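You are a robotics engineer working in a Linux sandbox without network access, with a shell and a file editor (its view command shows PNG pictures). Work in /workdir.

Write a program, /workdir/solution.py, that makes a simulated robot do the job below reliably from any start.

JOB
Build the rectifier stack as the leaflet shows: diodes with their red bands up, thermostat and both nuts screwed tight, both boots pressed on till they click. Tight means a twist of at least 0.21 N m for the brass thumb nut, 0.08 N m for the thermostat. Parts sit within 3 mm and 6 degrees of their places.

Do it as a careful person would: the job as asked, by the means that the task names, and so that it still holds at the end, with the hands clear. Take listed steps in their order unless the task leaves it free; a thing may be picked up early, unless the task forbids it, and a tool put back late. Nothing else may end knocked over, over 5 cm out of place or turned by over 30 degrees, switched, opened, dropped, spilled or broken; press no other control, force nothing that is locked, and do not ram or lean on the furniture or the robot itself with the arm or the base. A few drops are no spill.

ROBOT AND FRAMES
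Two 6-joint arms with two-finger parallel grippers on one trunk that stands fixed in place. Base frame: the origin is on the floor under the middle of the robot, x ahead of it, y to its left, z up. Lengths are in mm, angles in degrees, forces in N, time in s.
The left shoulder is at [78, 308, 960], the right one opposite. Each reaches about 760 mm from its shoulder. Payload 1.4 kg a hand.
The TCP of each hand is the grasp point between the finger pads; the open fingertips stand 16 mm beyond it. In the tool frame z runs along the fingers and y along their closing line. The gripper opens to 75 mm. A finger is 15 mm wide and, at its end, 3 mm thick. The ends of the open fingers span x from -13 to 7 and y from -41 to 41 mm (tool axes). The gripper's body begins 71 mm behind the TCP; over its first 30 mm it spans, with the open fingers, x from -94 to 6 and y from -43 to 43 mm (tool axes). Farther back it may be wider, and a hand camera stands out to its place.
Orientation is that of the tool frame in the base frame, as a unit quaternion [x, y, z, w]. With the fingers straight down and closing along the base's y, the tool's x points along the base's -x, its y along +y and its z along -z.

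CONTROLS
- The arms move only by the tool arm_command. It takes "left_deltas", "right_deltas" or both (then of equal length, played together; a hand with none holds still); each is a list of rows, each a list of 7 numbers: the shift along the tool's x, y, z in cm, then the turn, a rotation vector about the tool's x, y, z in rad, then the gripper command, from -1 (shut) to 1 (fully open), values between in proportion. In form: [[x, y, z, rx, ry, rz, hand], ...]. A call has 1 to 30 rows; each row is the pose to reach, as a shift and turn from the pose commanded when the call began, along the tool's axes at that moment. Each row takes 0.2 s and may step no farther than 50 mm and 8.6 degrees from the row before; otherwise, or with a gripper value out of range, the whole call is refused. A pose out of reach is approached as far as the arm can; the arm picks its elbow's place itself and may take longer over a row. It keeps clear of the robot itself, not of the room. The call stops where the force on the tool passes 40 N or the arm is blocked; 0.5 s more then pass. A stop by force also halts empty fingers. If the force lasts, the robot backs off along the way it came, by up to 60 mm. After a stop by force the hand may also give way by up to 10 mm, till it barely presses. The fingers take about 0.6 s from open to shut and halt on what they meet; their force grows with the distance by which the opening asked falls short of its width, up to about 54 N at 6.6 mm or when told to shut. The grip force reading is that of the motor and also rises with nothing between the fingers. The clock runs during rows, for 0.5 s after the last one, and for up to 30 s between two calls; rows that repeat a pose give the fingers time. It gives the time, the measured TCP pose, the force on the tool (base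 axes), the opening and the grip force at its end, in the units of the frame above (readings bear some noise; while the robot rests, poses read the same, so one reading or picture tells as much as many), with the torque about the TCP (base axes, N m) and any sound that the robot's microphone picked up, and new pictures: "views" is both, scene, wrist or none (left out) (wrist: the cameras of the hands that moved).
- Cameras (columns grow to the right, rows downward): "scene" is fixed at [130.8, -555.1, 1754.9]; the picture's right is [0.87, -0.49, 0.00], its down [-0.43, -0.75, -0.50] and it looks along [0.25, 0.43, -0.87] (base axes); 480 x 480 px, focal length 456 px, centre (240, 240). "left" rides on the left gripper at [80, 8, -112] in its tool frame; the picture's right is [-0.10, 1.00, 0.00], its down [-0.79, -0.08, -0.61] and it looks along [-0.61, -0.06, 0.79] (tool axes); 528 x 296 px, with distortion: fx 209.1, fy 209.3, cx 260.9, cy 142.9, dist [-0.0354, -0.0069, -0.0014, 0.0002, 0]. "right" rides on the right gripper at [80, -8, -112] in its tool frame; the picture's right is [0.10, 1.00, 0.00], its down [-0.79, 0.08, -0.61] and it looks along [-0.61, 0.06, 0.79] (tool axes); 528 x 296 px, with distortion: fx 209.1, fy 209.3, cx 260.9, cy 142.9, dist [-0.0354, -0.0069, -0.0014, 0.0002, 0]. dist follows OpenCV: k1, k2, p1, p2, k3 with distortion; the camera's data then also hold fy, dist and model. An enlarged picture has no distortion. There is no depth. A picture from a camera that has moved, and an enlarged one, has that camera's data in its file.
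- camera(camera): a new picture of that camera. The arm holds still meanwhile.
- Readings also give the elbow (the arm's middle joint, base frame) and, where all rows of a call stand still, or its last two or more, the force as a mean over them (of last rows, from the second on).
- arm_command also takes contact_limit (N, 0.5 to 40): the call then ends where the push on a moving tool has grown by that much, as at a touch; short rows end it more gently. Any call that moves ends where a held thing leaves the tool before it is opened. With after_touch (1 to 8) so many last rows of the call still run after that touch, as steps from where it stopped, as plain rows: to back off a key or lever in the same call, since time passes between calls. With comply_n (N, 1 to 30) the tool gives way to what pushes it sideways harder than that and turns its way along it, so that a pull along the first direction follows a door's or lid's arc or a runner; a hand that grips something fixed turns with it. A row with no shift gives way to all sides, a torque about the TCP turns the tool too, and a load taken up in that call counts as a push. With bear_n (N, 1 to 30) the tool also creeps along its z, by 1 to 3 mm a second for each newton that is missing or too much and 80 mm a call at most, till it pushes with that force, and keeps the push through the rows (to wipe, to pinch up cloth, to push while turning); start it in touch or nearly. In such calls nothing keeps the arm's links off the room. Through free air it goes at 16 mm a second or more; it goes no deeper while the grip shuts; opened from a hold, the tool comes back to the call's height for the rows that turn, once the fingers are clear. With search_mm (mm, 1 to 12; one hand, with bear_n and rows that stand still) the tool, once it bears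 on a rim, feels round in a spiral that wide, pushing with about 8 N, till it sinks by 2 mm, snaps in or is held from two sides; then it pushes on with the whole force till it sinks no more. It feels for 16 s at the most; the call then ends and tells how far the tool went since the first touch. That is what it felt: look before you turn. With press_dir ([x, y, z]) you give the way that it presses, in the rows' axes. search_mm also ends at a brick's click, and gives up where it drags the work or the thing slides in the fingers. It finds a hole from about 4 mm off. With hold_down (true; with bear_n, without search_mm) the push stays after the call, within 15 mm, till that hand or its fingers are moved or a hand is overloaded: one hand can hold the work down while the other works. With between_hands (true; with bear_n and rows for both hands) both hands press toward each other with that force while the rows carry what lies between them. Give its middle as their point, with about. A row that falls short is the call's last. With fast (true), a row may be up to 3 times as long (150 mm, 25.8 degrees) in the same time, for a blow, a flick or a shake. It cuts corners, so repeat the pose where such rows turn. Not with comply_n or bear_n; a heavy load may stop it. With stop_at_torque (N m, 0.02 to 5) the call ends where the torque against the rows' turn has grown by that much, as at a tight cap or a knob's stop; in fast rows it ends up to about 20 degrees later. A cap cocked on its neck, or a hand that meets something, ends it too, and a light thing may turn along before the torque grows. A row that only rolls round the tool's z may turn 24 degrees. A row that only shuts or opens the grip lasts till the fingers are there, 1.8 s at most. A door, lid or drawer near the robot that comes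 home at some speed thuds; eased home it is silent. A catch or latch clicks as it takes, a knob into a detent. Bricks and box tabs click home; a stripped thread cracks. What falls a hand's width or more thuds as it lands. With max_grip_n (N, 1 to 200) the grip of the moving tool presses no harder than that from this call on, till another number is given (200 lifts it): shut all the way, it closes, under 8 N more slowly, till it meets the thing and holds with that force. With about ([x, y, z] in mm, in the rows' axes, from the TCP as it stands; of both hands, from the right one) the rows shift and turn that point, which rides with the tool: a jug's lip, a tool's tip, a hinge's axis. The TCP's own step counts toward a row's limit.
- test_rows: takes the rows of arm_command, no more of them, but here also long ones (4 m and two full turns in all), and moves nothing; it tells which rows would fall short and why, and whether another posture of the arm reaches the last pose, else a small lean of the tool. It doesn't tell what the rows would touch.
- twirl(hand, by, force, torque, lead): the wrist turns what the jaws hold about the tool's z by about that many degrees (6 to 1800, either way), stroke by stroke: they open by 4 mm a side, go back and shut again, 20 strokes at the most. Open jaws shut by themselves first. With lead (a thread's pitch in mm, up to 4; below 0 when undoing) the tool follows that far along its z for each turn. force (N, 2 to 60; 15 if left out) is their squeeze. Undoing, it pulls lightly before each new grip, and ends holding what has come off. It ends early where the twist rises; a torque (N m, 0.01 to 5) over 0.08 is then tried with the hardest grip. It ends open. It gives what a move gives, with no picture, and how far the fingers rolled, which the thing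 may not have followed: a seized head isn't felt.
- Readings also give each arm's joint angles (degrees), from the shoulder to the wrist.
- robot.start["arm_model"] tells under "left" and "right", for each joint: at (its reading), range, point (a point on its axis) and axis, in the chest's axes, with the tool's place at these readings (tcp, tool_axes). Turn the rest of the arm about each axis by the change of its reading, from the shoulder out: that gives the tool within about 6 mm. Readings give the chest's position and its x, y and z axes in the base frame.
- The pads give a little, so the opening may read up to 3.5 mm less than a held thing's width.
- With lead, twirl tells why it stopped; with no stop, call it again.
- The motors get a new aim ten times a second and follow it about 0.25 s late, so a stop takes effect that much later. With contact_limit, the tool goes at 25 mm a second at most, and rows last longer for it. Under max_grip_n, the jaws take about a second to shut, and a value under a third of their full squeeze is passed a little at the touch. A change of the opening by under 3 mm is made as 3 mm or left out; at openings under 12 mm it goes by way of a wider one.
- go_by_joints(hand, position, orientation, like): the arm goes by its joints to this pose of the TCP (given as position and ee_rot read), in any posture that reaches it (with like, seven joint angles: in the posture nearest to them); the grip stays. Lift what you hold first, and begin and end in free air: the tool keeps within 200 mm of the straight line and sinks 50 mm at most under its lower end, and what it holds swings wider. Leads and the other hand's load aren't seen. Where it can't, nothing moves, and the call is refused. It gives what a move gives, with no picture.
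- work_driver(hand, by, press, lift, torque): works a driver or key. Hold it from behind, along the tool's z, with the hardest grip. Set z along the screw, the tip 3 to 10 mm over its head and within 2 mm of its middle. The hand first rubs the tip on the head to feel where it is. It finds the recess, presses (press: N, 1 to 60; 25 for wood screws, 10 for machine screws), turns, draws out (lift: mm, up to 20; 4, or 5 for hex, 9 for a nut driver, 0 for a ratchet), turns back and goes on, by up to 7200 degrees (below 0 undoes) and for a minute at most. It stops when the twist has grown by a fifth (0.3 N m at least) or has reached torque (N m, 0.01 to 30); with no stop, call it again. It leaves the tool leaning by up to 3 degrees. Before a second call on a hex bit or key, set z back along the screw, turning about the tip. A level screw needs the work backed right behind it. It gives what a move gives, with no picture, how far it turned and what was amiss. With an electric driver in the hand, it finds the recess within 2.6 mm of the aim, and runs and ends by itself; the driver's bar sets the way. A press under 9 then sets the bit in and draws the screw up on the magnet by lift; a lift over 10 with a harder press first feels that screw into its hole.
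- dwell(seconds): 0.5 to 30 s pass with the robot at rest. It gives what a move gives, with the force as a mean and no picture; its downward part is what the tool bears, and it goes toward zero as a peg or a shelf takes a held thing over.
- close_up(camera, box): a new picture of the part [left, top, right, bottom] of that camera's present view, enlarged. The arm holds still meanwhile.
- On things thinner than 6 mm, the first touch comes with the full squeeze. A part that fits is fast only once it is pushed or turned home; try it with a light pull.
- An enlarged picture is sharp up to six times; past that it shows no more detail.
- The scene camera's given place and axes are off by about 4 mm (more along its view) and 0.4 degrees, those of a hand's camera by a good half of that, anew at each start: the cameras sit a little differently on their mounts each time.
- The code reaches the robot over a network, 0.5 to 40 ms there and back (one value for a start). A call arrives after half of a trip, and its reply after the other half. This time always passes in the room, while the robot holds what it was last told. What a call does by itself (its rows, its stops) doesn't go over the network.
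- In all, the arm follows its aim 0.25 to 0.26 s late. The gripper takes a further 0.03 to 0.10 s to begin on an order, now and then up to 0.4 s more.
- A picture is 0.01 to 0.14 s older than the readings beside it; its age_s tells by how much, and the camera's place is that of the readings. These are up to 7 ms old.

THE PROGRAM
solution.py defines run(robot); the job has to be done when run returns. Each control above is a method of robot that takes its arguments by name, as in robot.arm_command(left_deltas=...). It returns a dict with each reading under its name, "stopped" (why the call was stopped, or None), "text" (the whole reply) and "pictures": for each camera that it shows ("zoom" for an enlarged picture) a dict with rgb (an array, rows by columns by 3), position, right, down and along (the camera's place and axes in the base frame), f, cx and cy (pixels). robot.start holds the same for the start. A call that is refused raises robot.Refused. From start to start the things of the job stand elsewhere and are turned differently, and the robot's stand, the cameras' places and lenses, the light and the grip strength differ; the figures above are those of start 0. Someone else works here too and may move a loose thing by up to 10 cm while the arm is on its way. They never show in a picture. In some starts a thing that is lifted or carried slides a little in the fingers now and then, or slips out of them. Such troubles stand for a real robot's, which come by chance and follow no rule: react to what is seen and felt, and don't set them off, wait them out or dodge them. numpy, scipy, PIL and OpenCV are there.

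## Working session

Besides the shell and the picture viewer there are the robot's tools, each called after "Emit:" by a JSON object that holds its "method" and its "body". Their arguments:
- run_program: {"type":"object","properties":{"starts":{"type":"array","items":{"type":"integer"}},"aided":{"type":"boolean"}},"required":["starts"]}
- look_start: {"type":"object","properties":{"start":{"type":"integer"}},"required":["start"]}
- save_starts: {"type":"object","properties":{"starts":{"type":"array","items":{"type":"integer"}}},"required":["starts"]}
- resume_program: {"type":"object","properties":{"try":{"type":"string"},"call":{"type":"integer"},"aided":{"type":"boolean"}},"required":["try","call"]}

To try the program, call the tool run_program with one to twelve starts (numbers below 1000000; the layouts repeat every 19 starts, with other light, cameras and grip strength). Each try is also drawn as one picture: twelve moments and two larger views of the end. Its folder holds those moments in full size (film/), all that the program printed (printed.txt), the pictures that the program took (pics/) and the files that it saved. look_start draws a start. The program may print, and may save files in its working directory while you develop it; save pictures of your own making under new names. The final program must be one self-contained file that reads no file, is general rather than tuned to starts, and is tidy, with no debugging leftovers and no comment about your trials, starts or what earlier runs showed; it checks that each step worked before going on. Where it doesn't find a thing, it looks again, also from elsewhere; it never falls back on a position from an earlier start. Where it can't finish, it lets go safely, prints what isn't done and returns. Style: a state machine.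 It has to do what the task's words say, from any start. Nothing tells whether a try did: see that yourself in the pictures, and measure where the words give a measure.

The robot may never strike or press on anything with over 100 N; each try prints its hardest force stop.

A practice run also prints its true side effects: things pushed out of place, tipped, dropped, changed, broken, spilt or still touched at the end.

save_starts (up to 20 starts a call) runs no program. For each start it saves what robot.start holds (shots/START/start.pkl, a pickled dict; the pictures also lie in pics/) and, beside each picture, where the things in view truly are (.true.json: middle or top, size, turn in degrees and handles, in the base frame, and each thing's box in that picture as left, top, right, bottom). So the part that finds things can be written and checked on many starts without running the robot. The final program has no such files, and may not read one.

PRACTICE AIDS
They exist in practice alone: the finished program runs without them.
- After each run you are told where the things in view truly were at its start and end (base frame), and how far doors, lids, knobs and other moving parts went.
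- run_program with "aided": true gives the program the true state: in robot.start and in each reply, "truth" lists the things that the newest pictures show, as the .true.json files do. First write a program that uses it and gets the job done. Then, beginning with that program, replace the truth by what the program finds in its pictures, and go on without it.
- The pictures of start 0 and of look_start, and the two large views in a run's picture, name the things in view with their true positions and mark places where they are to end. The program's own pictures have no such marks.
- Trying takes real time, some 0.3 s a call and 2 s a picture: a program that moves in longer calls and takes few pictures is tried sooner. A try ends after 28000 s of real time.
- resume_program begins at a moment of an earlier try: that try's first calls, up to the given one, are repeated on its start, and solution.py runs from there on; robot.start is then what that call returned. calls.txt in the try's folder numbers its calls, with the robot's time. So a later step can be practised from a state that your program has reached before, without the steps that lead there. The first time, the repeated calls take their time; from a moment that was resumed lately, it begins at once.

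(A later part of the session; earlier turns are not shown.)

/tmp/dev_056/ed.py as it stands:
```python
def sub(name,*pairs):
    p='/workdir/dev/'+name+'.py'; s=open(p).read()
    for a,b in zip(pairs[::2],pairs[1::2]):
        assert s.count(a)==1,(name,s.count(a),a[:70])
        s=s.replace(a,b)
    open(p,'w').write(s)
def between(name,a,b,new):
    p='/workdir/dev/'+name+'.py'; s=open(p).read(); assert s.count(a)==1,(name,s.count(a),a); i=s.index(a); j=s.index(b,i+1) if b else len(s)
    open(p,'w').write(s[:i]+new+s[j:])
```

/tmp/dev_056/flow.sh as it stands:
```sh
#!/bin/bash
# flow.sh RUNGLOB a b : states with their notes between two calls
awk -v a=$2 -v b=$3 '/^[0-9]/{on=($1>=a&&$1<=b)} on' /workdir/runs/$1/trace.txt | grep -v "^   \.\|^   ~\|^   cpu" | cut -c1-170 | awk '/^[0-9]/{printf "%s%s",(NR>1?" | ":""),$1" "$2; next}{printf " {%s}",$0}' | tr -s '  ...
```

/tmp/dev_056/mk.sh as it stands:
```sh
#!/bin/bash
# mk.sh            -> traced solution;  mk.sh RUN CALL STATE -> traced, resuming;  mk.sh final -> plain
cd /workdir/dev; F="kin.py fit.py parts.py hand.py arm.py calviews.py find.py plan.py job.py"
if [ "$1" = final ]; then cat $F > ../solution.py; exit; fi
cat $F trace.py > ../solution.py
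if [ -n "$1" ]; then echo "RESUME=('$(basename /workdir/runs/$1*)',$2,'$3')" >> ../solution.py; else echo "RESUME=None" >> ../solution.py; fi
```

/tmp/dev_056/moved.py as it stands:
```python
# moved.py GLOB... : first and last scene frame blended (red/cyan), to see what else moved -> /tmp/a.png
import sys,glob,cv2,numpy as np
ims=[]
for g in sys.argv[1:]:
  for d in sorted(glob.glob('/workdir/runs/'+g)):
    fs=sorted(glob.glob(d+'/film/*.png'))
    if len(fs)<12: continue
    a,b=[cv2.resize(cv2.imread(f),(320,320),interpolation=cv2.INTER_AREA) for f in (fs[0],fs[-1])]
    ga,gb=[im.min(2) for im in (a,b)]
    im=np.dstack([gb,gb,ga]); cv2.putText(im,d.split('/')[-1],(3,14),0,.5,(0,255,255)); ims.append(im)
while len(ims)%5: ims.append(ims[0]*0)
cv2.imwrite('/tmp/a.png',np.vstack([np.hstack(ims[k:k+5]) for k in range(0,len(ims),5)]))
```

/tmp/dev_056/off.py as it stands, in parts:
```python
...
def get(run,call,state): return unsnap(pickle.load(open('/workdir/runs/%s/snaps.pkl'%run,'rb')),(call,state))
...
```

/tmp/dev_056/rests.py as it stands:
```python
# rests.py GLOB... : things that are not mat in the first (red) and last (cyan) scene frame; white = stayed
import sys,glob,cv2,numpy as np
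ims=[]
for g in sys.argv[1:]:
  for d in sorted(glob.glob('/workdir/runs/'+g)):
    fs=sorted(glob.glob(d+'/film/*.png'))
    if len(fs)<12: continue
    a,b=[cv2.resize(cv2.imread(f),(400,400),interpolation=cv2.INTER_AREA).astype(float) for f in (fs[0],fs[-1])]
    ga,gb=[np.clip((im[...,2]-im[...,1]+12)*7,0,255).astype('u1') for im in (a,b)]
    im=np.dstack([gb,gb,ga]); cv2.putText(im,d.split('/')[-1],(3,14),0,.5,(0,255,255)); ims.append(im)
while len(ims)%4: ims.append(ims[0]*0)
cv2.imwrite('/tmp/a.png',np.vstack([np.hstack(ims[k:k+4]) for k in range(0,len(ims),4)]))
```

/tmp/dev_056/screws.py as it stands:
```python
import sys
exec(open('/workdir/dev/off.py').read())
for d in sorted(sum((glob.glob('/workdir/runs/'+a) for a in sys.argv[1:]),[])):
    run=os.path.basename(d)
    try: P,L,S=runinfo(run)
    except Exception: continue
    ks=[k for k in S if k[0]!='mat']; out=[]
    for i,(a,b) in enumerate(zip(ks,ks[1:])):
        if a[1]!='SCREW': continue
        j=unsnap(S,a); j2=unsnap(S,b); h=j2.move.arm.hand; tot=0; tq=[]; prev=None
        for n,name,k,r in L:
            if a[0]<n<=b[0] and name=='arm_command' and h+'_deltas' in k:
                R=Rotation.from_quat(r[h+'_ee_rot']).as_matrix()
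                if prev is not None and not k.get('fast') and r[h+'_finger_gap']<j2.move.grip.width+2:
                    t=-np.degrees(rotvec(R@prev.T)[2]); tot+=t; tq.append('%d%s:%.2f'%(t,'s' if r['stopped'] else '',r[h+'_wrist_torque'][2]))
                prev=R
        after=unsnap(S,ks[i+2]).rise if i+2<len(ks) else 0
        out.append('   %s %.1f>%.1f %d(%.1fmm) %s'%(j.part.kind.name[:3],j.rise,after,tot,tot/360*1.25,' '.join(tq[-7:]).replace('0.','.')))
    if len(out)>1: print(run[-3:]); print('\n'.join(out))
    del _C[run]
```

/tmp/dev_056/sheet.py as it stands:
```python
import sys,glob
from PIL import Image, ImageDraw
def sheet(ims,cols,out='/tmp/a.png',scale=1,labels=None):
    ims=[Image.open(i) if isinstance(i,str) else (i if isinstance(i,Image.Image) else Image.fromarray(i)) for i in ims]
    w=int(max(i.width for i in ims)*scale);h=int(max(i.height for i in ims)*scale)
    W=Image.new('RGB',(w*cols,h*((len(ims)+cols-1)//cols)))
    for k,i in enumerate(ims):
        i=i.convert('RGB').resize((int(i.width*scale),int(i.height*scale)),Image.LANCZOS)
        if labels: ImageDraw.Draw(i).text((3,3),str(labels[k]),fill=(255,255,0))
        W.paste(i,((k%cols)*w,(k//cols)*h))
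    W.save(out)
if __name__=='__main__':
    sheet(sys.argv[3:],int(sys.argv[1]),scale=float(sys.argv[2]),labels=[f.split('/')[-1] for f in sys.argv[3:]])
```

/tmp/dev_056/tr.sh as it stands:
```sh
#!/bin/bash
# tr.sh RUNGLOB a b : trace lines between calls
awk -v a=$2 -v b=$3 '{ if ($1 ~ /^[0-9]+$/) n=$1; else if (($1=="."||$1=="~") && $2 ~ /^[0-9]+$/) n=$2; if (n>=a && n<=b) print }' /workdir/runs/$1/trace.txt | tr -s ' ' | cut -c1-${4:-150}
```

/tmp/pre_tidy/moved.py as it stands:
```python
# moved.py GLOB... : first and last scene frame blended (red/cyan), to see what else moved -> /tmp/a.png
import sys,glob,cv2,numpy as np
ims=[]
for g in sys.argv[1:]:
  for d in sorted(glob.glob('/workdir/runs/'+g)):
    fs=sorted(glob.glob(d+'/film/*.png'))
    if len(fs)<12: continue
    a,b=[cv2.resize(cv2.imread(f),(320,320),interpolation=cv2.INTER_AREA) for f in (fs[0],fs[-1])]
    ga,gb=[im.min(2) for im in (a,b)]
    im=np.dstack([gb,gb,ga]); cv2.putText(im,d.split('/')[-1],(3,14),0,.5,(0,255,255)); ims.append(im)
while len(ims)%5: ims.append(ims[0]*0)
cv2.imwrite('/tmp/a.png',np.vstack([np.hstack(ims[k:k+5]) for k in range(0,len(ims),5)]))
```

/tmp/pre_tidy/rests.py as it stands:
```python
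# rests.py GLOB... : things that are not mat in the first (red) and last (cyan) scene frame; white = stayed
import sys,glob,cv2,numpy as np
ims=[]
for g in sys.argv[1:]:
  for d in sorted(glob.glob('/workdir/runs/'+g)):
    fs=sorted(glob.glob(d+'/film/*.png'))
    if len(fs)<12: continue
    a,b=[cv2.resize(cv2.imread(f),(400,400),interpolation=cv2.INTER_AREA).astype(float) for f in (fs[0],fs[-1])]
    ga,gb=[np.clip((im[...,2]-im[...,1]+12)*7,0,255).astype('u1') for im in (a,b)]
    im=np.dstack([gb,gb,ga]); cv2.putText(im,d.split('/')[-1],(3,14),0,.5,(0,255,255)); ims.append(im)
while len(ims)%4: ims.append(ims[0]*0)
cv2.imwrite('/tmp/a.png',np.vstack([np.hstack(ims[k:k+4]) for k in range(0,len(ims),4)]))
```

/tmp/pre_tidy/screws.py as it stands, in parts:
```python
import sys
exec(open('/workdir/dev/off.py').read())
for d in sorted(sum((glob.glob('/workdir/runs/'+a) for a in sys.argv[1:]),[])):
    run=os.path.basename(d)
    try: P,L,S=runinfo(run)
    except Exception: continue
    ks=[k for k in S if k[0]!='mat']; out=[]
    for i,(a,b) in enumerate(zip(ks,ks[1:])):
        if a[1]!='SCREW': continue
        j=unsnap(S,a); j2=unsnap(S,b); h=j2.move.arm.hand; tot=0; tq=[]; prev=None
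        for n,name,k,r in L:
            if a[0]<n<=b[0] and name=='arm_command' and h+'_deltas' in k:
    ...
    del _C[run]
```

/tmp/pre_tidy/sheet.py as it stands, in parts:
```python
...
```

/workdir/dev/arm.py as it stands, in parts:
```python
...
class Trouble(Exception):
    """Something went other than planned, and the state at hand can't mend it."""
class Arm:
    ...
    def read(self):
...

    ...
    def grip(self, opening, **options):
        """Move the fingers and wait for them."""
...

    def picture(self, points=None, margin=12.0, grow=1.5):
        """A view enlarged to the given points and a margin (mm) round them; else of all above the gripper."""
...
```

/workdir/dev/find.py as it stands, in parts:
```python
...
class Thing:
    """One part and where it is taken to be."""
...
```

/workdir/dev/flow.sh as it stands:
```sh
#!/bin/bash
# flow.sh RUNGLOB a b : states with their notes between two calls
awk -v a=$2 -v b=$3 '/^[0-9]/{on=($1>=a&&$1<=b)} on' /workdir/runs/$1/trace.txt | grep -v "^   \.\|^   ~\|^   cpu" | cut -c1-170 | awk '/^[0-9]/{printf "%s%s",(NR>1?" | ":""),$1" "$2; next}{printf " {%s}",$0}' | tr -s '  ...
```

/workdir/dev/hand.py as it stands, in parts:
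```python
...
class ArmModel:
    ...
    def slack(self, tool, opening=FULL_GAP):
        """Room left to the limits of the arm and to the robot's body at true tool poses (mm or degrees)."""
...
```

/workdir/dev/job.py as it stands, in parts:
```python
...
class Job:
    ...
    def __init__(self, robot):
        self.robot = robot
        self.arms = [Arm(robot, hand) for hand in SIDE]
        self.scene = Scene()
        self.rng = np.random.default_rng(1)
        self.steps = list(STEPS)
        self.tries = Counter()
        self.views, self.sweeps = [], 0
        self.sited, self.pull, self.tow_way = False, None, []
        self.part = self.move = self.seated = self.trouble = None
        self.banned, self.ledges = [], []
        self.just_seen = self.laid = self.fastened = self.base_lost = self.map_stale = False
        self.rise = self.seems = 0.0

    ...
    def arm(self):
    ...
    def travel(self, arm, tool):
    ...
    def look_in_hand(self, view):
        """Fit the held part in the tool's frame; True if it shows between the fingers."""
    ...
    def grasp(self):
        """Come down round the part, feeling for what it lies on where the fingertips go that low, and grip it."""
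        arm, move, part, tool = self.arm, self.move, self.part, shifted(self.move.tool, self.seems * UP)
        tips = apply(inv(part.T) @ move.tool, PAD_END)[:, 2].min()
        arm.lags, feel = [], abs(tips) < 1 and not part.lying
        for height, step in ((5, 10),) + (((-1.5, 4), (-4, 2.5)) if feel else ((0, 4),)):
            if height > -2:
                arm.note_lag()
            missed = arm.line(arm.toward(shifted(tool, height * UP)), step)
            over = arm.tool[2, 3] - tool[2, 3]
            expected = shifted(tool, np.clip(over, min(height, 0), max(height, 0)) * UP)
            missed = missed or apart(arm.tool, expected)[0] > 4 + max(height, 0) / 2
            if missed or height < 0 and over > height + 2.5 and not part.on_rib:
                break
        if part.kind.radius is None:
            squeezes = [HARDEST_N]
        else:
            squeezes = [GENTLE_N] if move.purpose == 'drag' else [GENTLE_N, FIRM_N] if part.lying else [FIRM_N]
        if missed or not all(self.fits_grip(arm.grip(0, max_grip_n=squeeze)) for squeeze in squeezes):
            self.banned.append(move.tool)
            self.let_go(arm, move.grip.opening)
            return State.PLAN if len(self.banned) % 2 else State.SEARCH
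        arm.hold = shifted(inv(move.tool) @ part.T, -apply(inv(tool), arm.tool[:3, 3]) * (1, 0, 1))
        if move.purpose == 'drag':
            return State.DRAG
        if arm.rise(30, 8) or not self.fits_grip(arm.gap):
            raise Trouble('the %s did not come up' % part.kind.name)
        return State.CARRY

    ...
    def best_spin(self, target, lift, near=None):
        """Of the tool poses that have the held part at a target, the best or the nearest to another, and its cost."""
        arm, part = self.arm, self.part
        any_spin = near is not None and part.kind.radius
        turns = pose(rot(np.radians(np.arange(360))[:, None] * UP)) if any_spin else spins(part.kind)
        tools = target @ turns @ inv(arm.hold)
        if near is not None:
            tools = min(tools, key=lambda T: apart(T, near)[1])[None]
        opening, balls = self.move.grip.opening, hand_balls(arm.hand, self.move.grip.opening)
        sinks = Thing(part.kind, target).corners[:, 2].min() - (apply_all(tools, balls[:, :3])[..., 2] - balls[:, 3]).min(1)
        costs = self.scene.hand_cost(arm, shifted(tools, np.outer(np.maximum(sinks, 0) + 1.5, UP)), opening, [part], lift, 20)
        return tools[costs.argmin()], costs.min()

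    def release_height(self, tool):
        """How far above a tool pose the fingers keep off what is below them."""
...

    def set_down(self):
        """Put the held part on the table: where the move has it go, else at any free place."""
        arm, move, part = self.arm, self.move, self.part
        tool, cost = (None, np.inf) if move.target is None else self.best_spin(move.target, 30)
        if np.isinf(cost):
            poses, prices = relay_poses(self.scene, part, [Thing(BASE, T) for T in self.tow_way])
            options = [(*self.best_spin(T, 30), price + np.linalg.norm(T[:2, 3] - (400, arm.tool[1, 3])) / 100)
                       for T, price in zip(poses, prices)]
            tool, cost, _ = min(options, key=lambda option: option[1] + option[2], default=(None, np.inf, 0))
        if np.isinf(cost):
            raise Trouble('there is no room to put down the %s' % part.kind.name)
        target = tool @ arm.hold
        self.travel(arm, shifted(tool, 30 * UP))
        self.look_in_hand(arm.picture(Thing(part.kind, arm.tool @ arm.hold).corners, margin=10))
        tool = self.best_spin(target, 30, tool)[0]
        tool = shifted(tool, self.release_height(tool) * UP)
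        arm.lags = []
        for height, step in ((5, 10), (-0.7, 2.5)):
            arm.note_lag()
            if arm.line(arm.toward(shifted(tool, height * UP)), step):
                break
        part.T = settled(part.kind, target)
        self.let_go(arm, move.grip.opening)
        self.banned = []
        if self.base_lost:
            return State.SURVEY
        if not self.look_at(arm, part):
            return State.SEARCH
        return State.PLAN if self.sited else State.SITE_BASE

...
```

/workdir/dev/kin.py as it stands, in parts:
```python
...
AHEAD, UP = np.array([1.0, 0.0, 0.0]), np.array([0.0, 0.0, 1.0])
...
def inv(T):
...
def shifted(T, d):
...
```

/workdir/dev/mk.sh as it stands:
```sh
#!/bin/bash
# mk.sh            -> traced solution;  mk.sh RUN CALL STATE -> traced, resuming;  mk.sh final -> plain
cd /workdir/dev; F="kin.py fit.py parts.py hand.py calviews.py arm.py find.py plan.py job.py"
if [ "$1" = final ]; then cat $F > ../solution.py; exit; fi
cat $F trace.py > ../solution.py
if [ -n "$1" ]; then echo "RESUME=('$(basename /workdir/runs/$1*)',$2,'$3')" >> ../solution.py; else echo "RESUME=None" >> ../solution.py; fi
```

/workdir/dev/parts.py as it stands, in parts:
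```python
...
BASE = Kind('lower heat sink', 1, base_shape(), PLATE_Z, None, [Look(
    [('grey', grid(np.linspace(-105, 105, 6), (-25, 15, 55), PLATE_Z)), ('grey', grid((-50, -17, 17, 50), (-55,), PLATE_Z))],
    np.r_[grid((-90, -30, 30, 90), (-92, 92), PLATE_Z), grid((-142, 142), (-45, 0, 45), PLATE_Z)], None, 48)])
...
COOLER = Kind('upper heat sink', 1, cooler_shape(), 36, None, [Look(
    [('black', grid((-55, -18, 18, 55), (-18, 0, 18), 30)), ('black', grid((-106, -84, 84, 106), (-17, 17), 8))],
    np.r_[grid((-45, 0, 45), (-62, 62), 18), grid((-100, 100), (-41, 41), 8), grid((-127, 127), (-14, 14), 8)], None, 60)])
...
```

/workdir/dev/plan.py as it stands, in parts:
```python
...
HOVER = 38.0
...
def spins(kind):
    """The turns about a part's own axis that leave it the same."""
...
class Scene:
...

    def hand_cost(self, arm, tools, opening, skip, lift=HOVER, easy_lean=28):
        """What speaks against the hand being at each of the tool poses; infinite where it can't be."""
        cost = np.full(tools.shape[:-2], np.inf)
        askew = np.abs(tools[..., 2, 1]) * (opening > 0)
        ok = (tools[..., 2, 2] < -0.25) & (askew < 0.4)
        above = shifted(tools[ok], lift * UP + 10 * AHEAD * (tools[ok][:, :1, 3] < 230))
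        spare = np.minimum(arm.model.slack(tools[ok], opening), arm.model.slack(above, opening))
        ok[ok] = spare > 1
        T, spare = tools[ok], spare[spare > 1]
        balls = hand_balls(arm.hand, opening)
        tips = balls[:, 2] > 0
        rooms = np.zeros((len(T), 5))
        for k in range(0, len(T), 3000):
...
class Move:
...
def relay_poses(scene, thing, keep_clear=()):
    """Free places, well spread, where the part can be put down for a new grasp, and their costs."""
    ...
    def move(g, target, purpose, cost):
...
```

```bash
cd /workdir/dev; sed -n 290,416p plan.py; cat off.py; ./tr.sh '059*317' 555 600 220 | tac | awk '!/~/ || !s[$2 $3]++' | tac
```

```text
        balls = hand_balls(arm.hand, opening)
        if load:
            outline = np.r_[footprint(load.kind), np.vstack(load.kind.shape.hulls())]
            balls = np.r_[balls, np.c_[apply(arm.hold, outline), np.zeros(len(outline))]]
        way = drawn_in(arm, arm.arc(tool, int(np.clip(max(np.divide(apart(arm.aim, tool), (15, 6))), 4, 40))), balls)
        rises = np.arange(0, 200, 10.0)
        pts = apply_all(way, balls[:, :3])[:, None] + rises[:, None, None] * UP
        room = self.clearance(pts, balls[:, 3], [load], 20.0).min(2)
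        if room[:, 0].min() > min(room[0, 0], room[-1, 0], 18) - 1 > 5 and apart(way[0], tool)[0] < 120 \
                and arm.model.slack(way, opening).min() > 0:
            return arm.rows(way, 20)
        blocked = (room < 18) | ((pts[..., 2] - balls[:, 3]).min(2) < TABLE_Z + 45)
        rise = np.where(blocked, rises + 10, 0).max(1)
        rise = np.max([rise[np.clip(np.arange(len(way)) + k, 0, len(way) - 1)] - 4 * abs(k) for k in range(-8, 9)], 0)

        def lifted(T, height):
            T = shifted(T, height * UP)
            inward = unit((arm_base(arm.hand) - T[:3, 3]) * (1, 1, 0))
            options = np.array([shifted(T, d * toward) for d in range(0, 150, 5) for toward in (inward, AHEAD)])
            fine = arm.model.slack(options, opening) > 0.5
            if load:
                fine &= PLATFORM.distance(apply_all(options, balls[:, :3])).min(1) > 12
            return options[np.argmax(fine)]

        up, down = ([lifted(way[k], h) for h in np.linspace(0, rise[k], 6)] for k in (0, -1))
        across = [lifted(T, h) for T, h in zip(way, rise)]
        return arm.rows(up, 18) + arm.rows(across, 25 if load else 38) + arm.rows([across[-1]] + down[:0:-1] + [tool], 16)


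# -------------------------------------------------------------------- planning


class Move:
    """One grasp and carry: with which arm and grip, from which tool pose, and where the part goes."""

    def __init__(self, arm, grip, tool, target, purpose, cost):
        self.arm, self.grip, self.tool, self.target, self.purpose, self.cost = arm, grip, tool, target, purpose, cost


def footprint(kind):
    """Points that cover a part as seen from above."""
    if kind.radius:
        return np.vstack(kind.shape.hulls())
    return np.vstack([grid(np.arange(b[0], b[3] + 1, (b[3] - b[0]) / np.ceil((b[3] - b[0]) / 12)),
                           np.linspace(b[1], b[4], int((b[4] - b[1]) / 12) + 2), 0) for b in kind.shape.boxes])


def postures(kind):
    """The ways in which a part is put down on the table, about the origin."""
    if kind.radius is None:
        return [pose(rot_z(a)) for a in np.arange(24 // len(spins(kind))) * np.pi / 12]
    lying = [look.rest for look in kind.looks if look.rest[2, 2] < 0.5]
    return [np.eye(4)] + [pose(rot_z(a)) @ rest for rest in lying for a in np.arange(8) * np.pi / 4]


def relay_poses(scene, thing, keep_clear=()):
    """Free places, well spread, where the part can be put down for a new grasp, and their costs."""
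    kind = thing.kind
    step = 20 if kind.radius else 25
    spots = grid(np.arange(230, 640, step), np.arange(-560, 561, step), TABLE_Z)
    room = scene.floor_room(spots, [thing])
    for other in keep_clear:
        room = np.minimum(room, other.beside(spots))
    poses, costs = [], []
    if kind.radius:
        chosen = []
        for k in np.argsort(-np.minimum(room, 70), kind='stable'):
            if room[k] > kind.radius + 22 and all(np.linalg.norm(spots[k] - spots[j]) > 75 for j in chosen):
                chosen.append(k)
        for k in chosen:
            poses += [shifted(T, spots[k]) for T in postures(kind)]
            costs += [ramp(room[k] - kind.radius, 50, 20)] * len(postures(kind))
        return poses, costs
    spots = spots[room > 36]
    for T in postures(kind):
        fit = scene.floor_room(apply(T, footprint(kind)) + spots[:, None], [thing]).min(1)
        chosen = []
        for k in np.argsort(-fit):
            if fit[k] > 10 and all(np.linalg.norm(spots[k] - spots[j]) > 70 for j in chosen):
                chosen.append(k)
        poses += [shifted(T, spots[k]) for k in chosen]
        costs += [1.5 * ramp(fit[k], 30, 10) for k in chosen]
    return poses, costs


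def drag_poses(scene, thing):
    """Where a part gets to when it is slid straight over free table."""
    pts = apply(thing.T, footprint(thing.kind))
    poses = []
    for a in np.radians(np.arange(90, 271, 15)):
        for distance in range(10, 130, 10):
            shift = distance * np.array([np.cos(a), np.sin(a), 0])
            fresh = thing.beside(pts + shift) > 14
            if (scene.floor_room(pts + shift, [thing])[fresh] < 4).any():
                break
            if distance % 20 == 0:
                poses.append(shifted(thing.T, shift))
    return poses


def fits_part(arm, kind, grip):
    """Which of the grasps keep the hand, but for its fingers' ends, off the part itself."""
    balls = hand_balls(arm.hand, grip.opening)
    if grip.width != 54 and kind in (LOCATOR, COOLER):
        balls = balls[balls[:, 2] < -30]
    return (kind.shape.distance(apply_all(grip.poses, balls[:, :3])) - balls[:, 3]).min(1) > 1.5


def unlike(tools, other):
    """How much grasps differ from another in where the fingertips come down; 1 is a clear difference."""
    shift = (tools - other)[..., :3, 3] + 16 * (tools - other)[..., :3, 2]
    turn = np.linalg.norm(np.cross(tools[..., :3, 1], other[:3, 1]), axis=-1)
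    lean = np.linalg.norm((tools - other)[..., :3, 2], axis=-1)
    return np.sqrt((shift ** 2).sum(-1) / 100 + (turn / 0.4) ** 2 + (lean / 0.9) ** 2)


def dislike(tools, banned):
    """What speaks against grasps that are like some which have failed."""
    return 5 * sum(np.exp(-unlike(tools, T) ** 2) for T in banned) ** 1.5


def plan_move(scene, arms, thing, goal, lift=HOVER, keep_clear=(), banned=(), stir=0):
    """The first move of the cheapest way to bring a part to the goal pose, or with no goal out of the way.

    Grasps like the banned ones cost more; `stir` adds that much chance to the costs of the places to put it down.
    """
    kind = thing.kind
# offline helpers: job=get('026_start5',335,'INSPECT')
import sys; sys.path.insert(0,"/workdir/dev"); from dv import *
os.chdir('/tmp'); sys.path.insert(0,'/workdir/dev')
exec(compile(''.join(open('/workdir/dev/%s.py'%n).read() for n in 'kin fit parts hand arm calviews find plan job trace'.split()),'sol','exec'),globals())
ROBOT=None
def get(run,call,state): return unsnap(pickle.load(open('/workdir/runs/%s/snaps.pkl'%run,'rb')),(call,state))
_C={}
def runinfo(run):
    if run not in _C:
        d='/workdir/runs/'+run; L=pickle.load(open(d+'/log.pkl','rb')); fs=sorted(glob.glob(d+'/pics/*_zoom.png'),key=lambda f:int(os.path.basename(f).split('_')[0]))
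        cs=[(n,k['camera']) for n,name,k,r in L if name=='close_up']; fs=fs[-len(cs):]
        _C[run]=(dict((n,(f,h)) for (n,h),f in zip(cs,fs)),L,pickle.load(open(d+'/snaps.pkl','rb')))
    return _C[run]
def before(run,call):
    S=runinfo(run)[2]; ks=[k for k in S if k[0]!='mat' and k[0]<call]; return unsnap(S,ks[-1])
def pic(run,call,job=None,grow=1.5):
    P,L,S=runinfo(run); f,h=P[call]; job=job or before(run,call); arm=[a for a in job.arms if a.hand==h][0]
    shot=json.load(open(f[:-4]+'.json')); shot['rgb']=cv2.imread(f)[...,::-1]
    arm.reply=[r for n,name,k,r in L if n<call and name!='close_up' and h+'_finger_gap' in r][-1]
    u,_,vt=np.linalg.svd(np.c_[shot['right'],shot['down'],shot['along']]); read=pose(u@vt,shot['position'])@inv(arm.model.mount)
    v=View(shot,arm.model.camera(read)); v.read,v.arm=read,arm; v.blocked=hand_mask(v,v.T@arm.model.fingers,arm.gap,grow); return v
def show(items,cols=2,scale=.62):
    fs=[]
    for i,(v,shape,T,*o) in enumerate(items): overlay([v],shape,T,o[0] if o else (),'/tmp/s%d.jpg'%i); fs.append('/tmp/s%d.jpg'%i)
    os.system('python3 /workdir/dev/sheet.py %d %f %s'%(cols,scale,' '.join(fs)))
 ~ 558 look_at 0.78/0.78 n629 d [0.42 -0.78 -1.2] r [0.37 -0.23 0.36]
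558 GRASP upper heat sink
 . 559 l grasp z 754.2 lag [-0.25 0.51 0.56] [-0.20 0.10 -0.30] F [-8 -2 1] tq 0.01 gap 18.1 
 . 560 l grasp z 750.8 lag [0.12 0.94 1.7] [-0.20 -0.00 -0.10] F [-10 -2 4] tq 0.01 gap 18.1 
 . 561 l grip z 752.9 lag [2.3 0.44 3.8] [-0.20 -0.70 -0.30] F [1 1 1] tq -0.01 gap 7.8 
561 DRAG upper heat sink
 . 562 l drag z 754.2 lag [2.9 -0.19 0.82] [0.20 -0.80 -0.90] F [5 1 0] tq -0.17 gap 7.8 
 . 563 l grip z 753.8 lag [3.2 -0.49 0.42] [0.30 -0.80 -0.90] F [1 0 1] tq 0.01 gap 17.7 
 . 564 l rise z 790.6 lag [-0.47 0.40 -0.76] [0.20 -0.20 -0.00] F [2 0 -1] tq -0.02 gap 17.7 
564 SEARCH upper heat sink
 at [653 557 731] 0.70
571 PLAN upper heat sink
 move relay left lean 40 w 57 cost 14.1 from [653 557 731] r 645 to [455 240 730]
 cpu 8.4
571 INSPECT upper heat sink
 ~ 574 look_at 0.82/0.83 n610 d [0.19 3.5 -0.22] r [0.28 -0.14 0.31]
574 GRASP upper heat sink
 . 575 l grasp z 767.5 lag [0.75 0.27 0.94] [-0.10 -0.20 0.00] F [-3 -1 0] tq -0.05 gap 71.2 
 . 576 l grasp z 762.6 lag [0.18 1.1 0.75] [-0.10 -0.20 -0.10] F [-1 -1 1] tq 0.02 gap 71.2 
 . 577 l grip z 767.1 lag [1.7 1.8 5.2] [0.40 -0.40 0.00] F [3 1 6] tq 0.07 gap 58.1 
 . 578 l rise z 782.0 lag [-9.1 -2.8 -9.9] [-1.0 2.6 -0.40] F [-4 -2 -5] tq -0.01 gap 54.9 
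578 CARRY upper heat sink
 ~ 579 look_in_hand 0.37/0.38 n652 d [-0.80 2.4 -0.36] r [-0.86 -0.26 -0.81]
579 SET_DOWN upper heat sink
 TROUBLE there is no room to put down the upper heat sink
579 RECOVER upper heat sink
 . 580 l recover z 801.1 lag [-7.6 -4.9 -11.0] [-1.4 2.2 -0.60] F [-4 0 -6] tq 0.02 gap 54.9 
580 SET_DOWN upper heat sink
 TROUBLE there is no room to put down the upper heat sink
580 RECOVER upper heat sink
 . 581 l recover z 822.1 lag [-7.6 -4.6 -8.9] [-1.3 2.1 -0.50] F [-11 -3 -4] tq 0.00 gap 54.9 
581 SET_DOWN upper heat sink
 TROUBLE there is no room to put down the upper heat sink
581 RECOVER upper heat sink
 . 582 l recover z 845.8 lag [-6.4 -3.6 -5.9] [-1.2 1.9 -0.50] F [-8 -3 -5] tq 0.04 gap 54.9 
582 SET_DOWN upper heat sink
 TROUBLE there is no room to put down the upper heat sink
582 RECOVER upper heat sink
 . 583 l recover z 866.4 lag [-5.7 -3.9 -8.6] [-1.1 1.8 -0.30] F [8 2 -4] tq -0.01 gap 54.9 
583 SET_DOWN upper heat sink
 TROUBLE there is no room to put down the upper heat sink
583 RECOVER upper heat sink
 . 584 l recover z 888.0 lag [-5.4 -3.8 -7.2] [-1.2 1.6 -0.20] F [12 4 -4] tq -0.04 gap 54.7 
584 SET_DOWN upper heat sink
 TROUBLE there is no room to put down the upper heat sink
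584 RECOVER upper heat sink
 . 585 l recover z 909.3 lag [-5.5 -2.9 -7.1] [-0.90 1.4 -0.40] F [-8 -3 -7] tq -0.03 gap 54.7 
585 SET_DOWN upper heat sink
 TROUBLE there is no room to put down the upper heat sink
585 RECOVER upper heat sink
 . 586 l recover z 930.6 lag [-4.3 -3.5 -6.7] [-0.90 1.3 -0.30] F [-8 -3 -7] tq 0.04 gap 54.7 
586 SET_DOWN upper heat sink
 TROUBLE there is no room to put down the upper heat sink
586 RECOVER upper heat sink
 . 587 l recover z 953.2 lag [-2.3 -2.1 -4.1] [-0.80 1.1 -0.30] F [-6 -1 -6] tq -0.02 gap 54.7 
587 SET_DOWN upper heat sink
 TROUBLE there is no room to put down the upper heat sink
587 RECOVER upper heat sink
 TROUBLE there is no room to put down the upper heat sink
587 FINISH upper heat sink
587 SET_DOWN upper heat sink
 TROUBLE there is no room to put down the upper heat sink
 . 588 l finish z 945.9 lag [-4.7 -3.2 128.1] [-1.0 1.4 -0.20] F [-4 0 -6] tq 0.00 gap 54.7 stopped in row 3 (left hand): the force on the tool changed by as much as was asked; the commanded pose now lies on the row's li
 . 589 l grip z 943.6 lag [-0.80 -1.7 -2.3] [-0.60 0.10 -0.20] F [5 0 1] tq -0.02 gap 70.9 heard: thud
 . 590 l rise z 978.3 lag [3.6 2.0 1.2] [0.80 -1.0 0.30] F [2 1 0] tq -0.01 gap 70.9 
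 . anchor 591 was [3.6 2.0 1.2] now [0.00 -0.10 -1.0] 
 . anchor 593 was [1.6 -1.2 -1.4] now [0.30 0.20 0.10] 
END 594 cpu 267.0
```

```bash
cd /workdir/dev; cat > /tmp/x.py <<'E'
exec(open('/workdir/dev/off.py').read())
np.set_printoptions(precision=2,suppress=True)
j=get('059_start317',578,'CARRY'); print(j.arm.hold)
j=get('059_start317',579,'SET_DOWN'); a=j.arm
print(a.hold); print(j.move.tool); print(j.move.target)
tools=j.move.target@spins(COOLER)@inv(a.hold)
print(tools[:,2,:3]); print(a.model.slack(tools,j.move.grip.opening))
print(j.best_spin(j.move.target,30))
E
python3 /tmp/x.py; ls /workdir/runs/059_start317/o057*
```

```text
[[-0.82 -0.21 -0.53 18.53]
 [-0.    0.93 -0.37  6.37]
 [ 0.57 -0.31 -0.76 30.63]
 [ 0.    0.    0.    1.  ]]
[[-0.76 -0.27 -0.6  20.15]
 [-0.01  0.91 -0.41  8.84]
 [ 0.65 -0.3  -0.69 30.09]
 [ 0.    0.    0.    1.  ]]
[[  0.31  -0.92   0.23 647.  ]
 [ -0.79  -0.11   0.61 555.83]
 [ -0.53  -0.38  -0.76 763.1 ]
 [  0.     0.     0.     1.  ]]
[[ -0.87  -0.5    0.   455.  ]
 [  0.5   -0.87   0.   240.  ]
 [  0.     0.     1.   730.  ]
 [  0.     0.     0.     1.  ]]
[[-0.6  -0.41 -0.69]
 [-0.6  -0.41 -0.69]]
[-56.06  48.11]
(array([[  0.79,  -0.45,  -0.41, 455.55],
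       [ -0.14,  -0.79,   0.59, 232.14],
       [ -0.6 ,  -0.41,  -0.69, 766.44],
       [  0.  ,   0.  ,   0.  ,   1.  ]]), np.float64(inf))
/workdir/runs/059_start317/o0574_look_at.jpg
/workdir/runs/059_start317/o0579_look_in_hand.jpg
```

```bash
cd /workdir/dev; cp -r /workdir/dev /tmp/dev_059 2>/dev/null; cat > /tmp/e.py <<'E'
exec(open('/workdir/dev/ed.py').read())
sub('plan',"def hand_cost(self, arm, tools, opening, skip, lift=HOVER, easy_lean=28):","def hand_cost(self, arm, tools, opening, skip, lift=HOVER, easy_lean=28, most_askew=0.4):")
sub('plan',"(askew < 0.4)","(askew < most_askew)")
sub('job',"""        costs = self.scene.hand_cost(arm, shifted(tools, np.outer(np.maximum(sinks, 0) + 1.5, UP)), opening, [part], lift, 20)
""","""        raised = shifted(tools, np.outer(np.maximum(sinks, 0) + 1.5, UP))
        costs = self.scene.hand_cost(arm, raised, opening, [part], lift, easy_lean=20, most_askew=0.55)
""")
between('job',"    def set_down(self):","        tool = shifted(tool, self.release_height(tool) * UP)\n",'''    def free_place(self):
        """The tool pose that has the held part where the move has it go, else at any free place; None if there is none."""
        tool, cost = (None, np.inf) if self.move.target is None else self.best_spin(self.move.target, 30)
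        if np.isinf(cost):
            poses, prices = relay_poses(self.scene, self.part, [Thing(BASE, T) for T in self.tow_way])
            options = [(*self.best_spin(T, 30), price + np.linalg.norm(T[:2, 3] - (400, self.arm.tool[1, 3])) / 100)
                       for T, price in zip(poses, prices)]
            tool, cost, _ = min(options, key=lambda option: option[1] + option[2], default=(None, np.inf, 0))
        return tool if np.isfinite(cost) else None

    def set_down(self):
        """Put the held part on the table. One that has turned far in the fingers is put down as it was picked up."""
        arm, move, part = self.arm, self.move, self.part
        tool = self.free_place()
        as_picked = tool is None
        if as_picked:
            arm.hold = self.gripped
            tool = self.free_place()
        if tool is None:
            raise Trouble('there is no room to put down the %s' % part.kind.name)
        target = tool @ arm.hold
        self.travel(arm, shifted(tool, 30 * UP))
        if not as_picked:
            self.look_in_hand(arm.picture(Thing(part.kind, arm.tool @ arm.hold).corners, margin=10))
            tool = self.best_spin(target, 30, tool)[0]
''')
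sub('job',"arm.hold = shifted(inv(move.tool) @ part.T,","arm.hold = self.gripped = shifted(inv(move.tool) @ part.T,")
sub('job',"self.part = self.move = self.seated = self.trouble = None","self.part = self.move = self.gripped = self.seated = self.trouble = None")
E
cat ed.py; python3 /tmp/e.py; grep -n "def set_down" -A32 job.py; ./mk.sh 059_start317 574 GRASP
```

```text
def sub(name,*pairs):
    p='/workdir/dev/'+name+'.py'; s=open(p).read()
    for a,b in zip(pairs[::2],pairs[1::2]):
        assert s.count(a)==1,(name,s.count(a),a[:70])
        s=s.replace(a,b)
    open(p,'w').write(s)
def between(name,a,b,new):
    p='/workdir/dev/'+name+'.py'; s=open(p).read(); assert s.count(a)==1,(name,s.count(a),a); i=s.index(a); j=s.index(b,i+1) if b else len(s)
    open(p,'w').write(s[:i]+new+s[j:])
582:    def set_down(self):
583-        """Put the held part on the table. One that has turned far in the fingers is put down as it was picked up."""
584-        arm, move, part = self.arm, self.move, self.part
585-        tool = self.free_place()
586-        as_picked = tool is None
587-        if as_picked:
588-            arm.hold = self.gripped
589-            tool = self.free_place()
590-        if tool is None:
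591-            raise Trouble('there is no room to put down the %s' % part.kind.name)
592-        target = tool @ arm.hold
593-        self.travel(arm, shifted(tool, 30 * UP))
594-        if not as_picked:
595-            self.look_in_hand(arm.picture(Thing(part.kind, arm.tool @ arm.hold).corners, margin=10))
596-            tool = self.best_spin(target, 30, tool)[0]
597-        tool = shifted(tool, self.release_height(tool) * UP)
598-        arm.lags = []
599-        for height, step in ((5, 10), (-0.7, 2.5)):
600-            arm.note_lag()
601-            if arm.line(arm.toward(shifted(tool, height * UP)), step):
602-                break
603-        part.T = settled(part.kind, target)
604-        self.let_go(arm, move.grip.opening)
605-        self.banned = []
606-        if self.base_lost:
607-            return State.SURVEY
608-        if not self.look_at(arm, part):
609-            return State.SEARCH
610-        return State.PLAN if self.sited else State.SITE_BASE
611-
612-    # ---- states: building it in
613-
614-    def align(self):
```

```bash
cd /workdir/dev; ./flow.sh '059*319' 215 500 | cut -c1-200 | head -120
```

```text
216 CHOOSE_PART | 216 PLAN {move build left lean 19 w 50 cost 4.2 from [557 124 743] r 526 to [337 -70 775]} | 216 INSPECT | 222 GRASP | 226 CARRY {TROUBLE a part slipped out of the fingers} | 228 REC
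```

Emit:
{"method": "resume_program", "body": {"try": "059_start317", "call": 574}}

```text
start 317: the program ran to its end; ended at 2022 s after 408 calls; force stops 0; side effects: none; picture: runs/060_start317/film.png
truly, at the start (base frame, mm): lower heat sink middle [484.0, 165.0, 785.0], turned -89.0 degrees; lower bus bar middle [561.0, 438.0, 752.0], turned -90.0 degrees; upper bus bar middle [743.0, -167.0, 748.0], turned 47.0 degrees; diode locator middle [643.0, 169.0, 745.0], turned -76.0 degrees; disc diode middle [448.0, 454.0, 740.0], turned 68.0 degrees; disc diode middle [324.0, 549.0, 740.0], turned 24.0 degrees; disc diode middle [332.0, 217.0, 740.0], turned -148.0 degrees; upper heat sink middle [705.0, 559.0, 748.0], turned -80.0 degrees; stud sleeve middle [377.0, 277.0, 748.0], turned -107.0 degrees; insulating collar middle [778.0, -200.0, 734.0], turned 8.0 degrees; thrust washer middle [383.0, -190.0, 743.0], turned -101.0 degrees; stud sleeve middle [456.0, -45.0, 748.0], turned 169.0 degrees; insulating collar middle [420.0, -257.0, 734.0], turned 146.0 degrees; thrust washer middle [434.0, -199.0, 743.0], turned -101.0 degrees; blue terminal boot middle [502.0, 736.0, 739.0], turned 34.0 degrees; red terminal boot middle [398.0, 525.0, 739.0], turned 14.0 degrees
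truly, at the end (base frame, mm): lower heat sink middle [391.0, 45.0, 785.0], turned -114.0 degrees; lower bus bar middle [359.0, 59.0, 785.0], turned -114.0 degrees; upper bus bar middle [359.0, 59.0, 809.0], turned -114.0 degrees; diode locator middle [390.0, 46.0, 782.0], turned -114.0 degrees; disc diode middle [411.0, 95.0, 789.0], turned -14.0 degrees; disc diode middle [368.0, -2.0, 789.0], turned -88.0 degrees; disc diode middle [390.0, 46.0, 789.0], turned -141.0 degrees; upper heat sink middle [390.0, 46.0, 821.0], turned 66.0 degrees; stud sleeve middle [430.0, 134.0, 793.0], turned -125.0 degrees; insulating collar middle [351.0, -44.0, 816.0], turned -8.0 degrees; thrust washer middle [431.0, 133.0, 822.0], turned -128.0 degrees; stud sleeve middle [351.0, -43.0, 793.0], turned -171.0 degrees; insulating collar middle [431.0, 134.0, 817.0], turned 148.0 degrees; thrust washer middle [351.0, -44.0, 822.0], turned -112.0 degrees; blue terminal boot middle [341.0, 128.0, 791.0], turned 94.0 degrees; red terminal boot middle [296.0, 26.0, 814.0], turned -121.0 degrees
The rectifier stack is built.
```

```bash
cd /workdir/dev; ./flow.sh '059*319' 215 500 | fold -w 220
```

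```text
216 CHOOSE_PART | 216 PLAN {move build left lean 19 w 50 cost 4.2 from [557 124 743] r 526 to [337 -70 775]} | 216 INSPECT | 222 GRASP | 226 CARRY {TROUBLE a part slipped out of the fingers} | 228 RECOVER | 231 SEARCH {a
t [442 89 747] 0.65} | 236 PLAN {move drag right lean 12 w 30 cost 92.6 from [442 89 747] r 545 to [427 103 747]} | 236 INSPECT | 241 GRASP | 244 DRAG | 247 SEARCH | 254 SURVEY {found lowerh[337,-71]0.00 sleeve[433,-59]0
.80 thermo[343,-124]0.75 sleeve[240,-83]0.56 upperb[503,-391]0.78 locato[619,-179]0.73 lowerb[431,95]0.68 upperh[766,197]0.63} | 297 SITE_BASE {base [337 -71 730] 7.3 None} | 297 CHOOSE_PART | 297 PLAN {move build left l
ean 26 w 50 cost 6.3 from [431 95 744] r 423 to [337 -71 775]} | 297 INSPECT | 300 PLAN {move drag right lean 10 w 30 cost 90.2 from [429 96 742] r 542 to [419 114 742]} | 300 INSPECT | 305 GRASP | 308 DRAG | 311 SEARCH 
| 318 SURVEY {found lowerh[337,-72]0.00 sleeve[433,-60]0.80 thermo[343,-124]0.75 sleeve[240,-83]0.56 locato[619,-179]0.82 upperb[505,-391]0.74 upperh[768,198]0.69 lowerb[420,106]0.6} | 361 SITE_BASE {base [337 -72 730] 6
.9 None} | 361 CHOOSE_PART | 361 PLAN {move drag right lean 11 w 30 cost 92.0 from [420 106 742] r 542 to [415 86 742]} | 361 INSPECT | 365 GRASP | 368 DRAG | 371 SEARCH | 377 SURVEY {found lowerh[337,-71]0.00 sleeve[433
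,-58]0.80 thermo[344,-123]0.75 sleeve[241,-83]0.56 locato[619,-180]0.78 upperb[501,-391]0.78 upperh[767,197]0.68 lowerb[415,97]0.66} | 420 SITE_BASE {base [337 -71 730] 7.2 None} | 420 CHOOSE_PART | 420 PLAN {move build 
left lean 27 w 50 cost 6.6 from [415 97 740] r 408 to [337 -71 775]} | 420 INSPECT | 423 PLAN {move drag right lean 10 w 30 cost 89.5 from [412 98 740] r 531 to [412 118 740]} | 423 INSPECT | 428 GRASP | 431 DRAG | 434 S
EARCH {at [413 115 734] 0.75} | 441 PLAN {move build left lean 15 w 50 cost 4.8 from [413 115 734] r 398 to [337 -71 775]} | 441 INSPECT | 445 PLAN {move build right lean 25 w 50 cost 5.4 from [410 113 732] r 541 to [337
 -71 775]} | 445 INSPECT | 450 PLAN {move build left lean 20 w 50 cost 6.1 from [414 114 732] r 399 to [337 -71 775]} | 450 INSPECT | 455 PLAN {move build left lean 16 w 50 cost 6.8 from [411 114 732] r 397 to [337 -71 7
75]} | 455 INSPECT | 456 GRASP | 461 CARRY | 463 ALIGN | 465 INSERT | 469 ALIGN | 471 INSERT | 475 LOWER | 481 VERIFY {CHECK 0.85 185 [1.4 0.11 0.43] 0.06 0.07 } | 483 SURVEY {found lowerh[337,-71]0.00 sleeve[433,-59]0.8
0 thermo[343,-124]0.75 sleeve[240,-83]0.56 lowerb[337,-71]0.75 upperb[502,-392]0.81 locato[620,-180]0.75 upperh[767,195]0.6}
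```

```bash
cd /workdir/dev
python3 screws.py '057*' | tail -12 | cut -c1-200; python3 screws.py '059*' | tail -12 | cut -c1-200; python3 rests.py '057*' '059*'; cp /tmp/a.png /tmp/rests.png; python3 moved.py '057*' '059*'
```

```text
   nut 6.9>-0.8 2295(8.0mm) 148:.11 15s:-.04 11:.32 4s:-.13 10:.31 2s:-.13 10:.45
   nut 0.0>-0.2 161(0.6mm) 11:.27 6s:-.14 11:.27 4s:-.11 10:.31 5s:-.22 10:.37
307
   the 2.4>-0.4 1099(3.8mm) 148:.04 149:.03 149:.05 28s:-.08 12:.18 1s:-.15 11:.30
   nut 6.9>0.4 2065(7.2mm) 149:.11 149:.12 149:.10 149:.08 149:.08 149:.07 122:.07
   nut 8.2>0.0 2310(8.0mm) 149:.05 149:.08 148:.16 41s:-.08 11:.24 4s:-.18 10:.35
   nut 0.0>-0.3 189(0.7mm) 148:.22 18s:.00 11:.40 1s:-.11 10:.49
308
   the 2.4>-0.4 1103(3.8mm) 149:.06 149:.04 149:.06 28s:-.16 12:.19 3s:-.12 12:.17
   nut 7.6>1.0 2065(7.2mm) 149:.07 149:.05 149:.06 149:.06 149:.07 149:.09 122:.09
   nut 5.7>-0.8 2304(8.0mm) 148:.17 24s:-.08 11:.28 5s:-.16 11:.29 2s:-.14 10:.38
   nut 0.0>-0.5 178(0.6mm) 11:.28 6s:-.15 11:.28 6s:-.10 10:.31 3s:-.11 10:.47
   nut 7.6>-0.7 2314(8.0mm) 149:.10 149:.09 148:.26 48s:-.17 11:.30 4s:-.13 10:.34
   nut 0.0>-0.5 143(0.5mm) 97s:-.12 11:.26 6s:-.11 11:.29 5s:-.21 10:.40
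318
   the 2.6>-0.1 1100(3.8mm) 149:.04 149:.04 149:.06 29s:-.11 11:.25 1s:-.13 11:.34
   nut 6.9>0.2 2066(7.2mm) 149:.04 149:.08 149:.05 149:.10 149:.10 149:.13 123:.03
   nut 7.5>-0.1 2285(7.9mm) 149:.06 149:.08 148:.21 16s:-.11 11:.29 4s:-.17 10:.33
   nut 0.0>-0.8 150(0.5mm) 101s:-.07 11:.25 7s:-.14 11:.25 8s:-.18 10:.33
319
   the 2.5>-0.4 1100(3.8mm) 149:.06 149:-.02 149:.06 30s:-.10 11:.23 2s:-.07 11:.28
   nut 7.9>0.8 2063(7.2mm) 149:.08 148:.04 149:.02 149:.09 149:.07 149:.10 122:.06
   nut 7.0>-0.2 2281(7.9mm) 149:.05 149:.03 147:.26 13s:-.07 11:.25 10s:-.09 10:.32
   nut 0.0>0.1 149(0.5mm) 106s:-.06 11:.25 4s:-.14 11:.31 4s:-.09 10:.33
```

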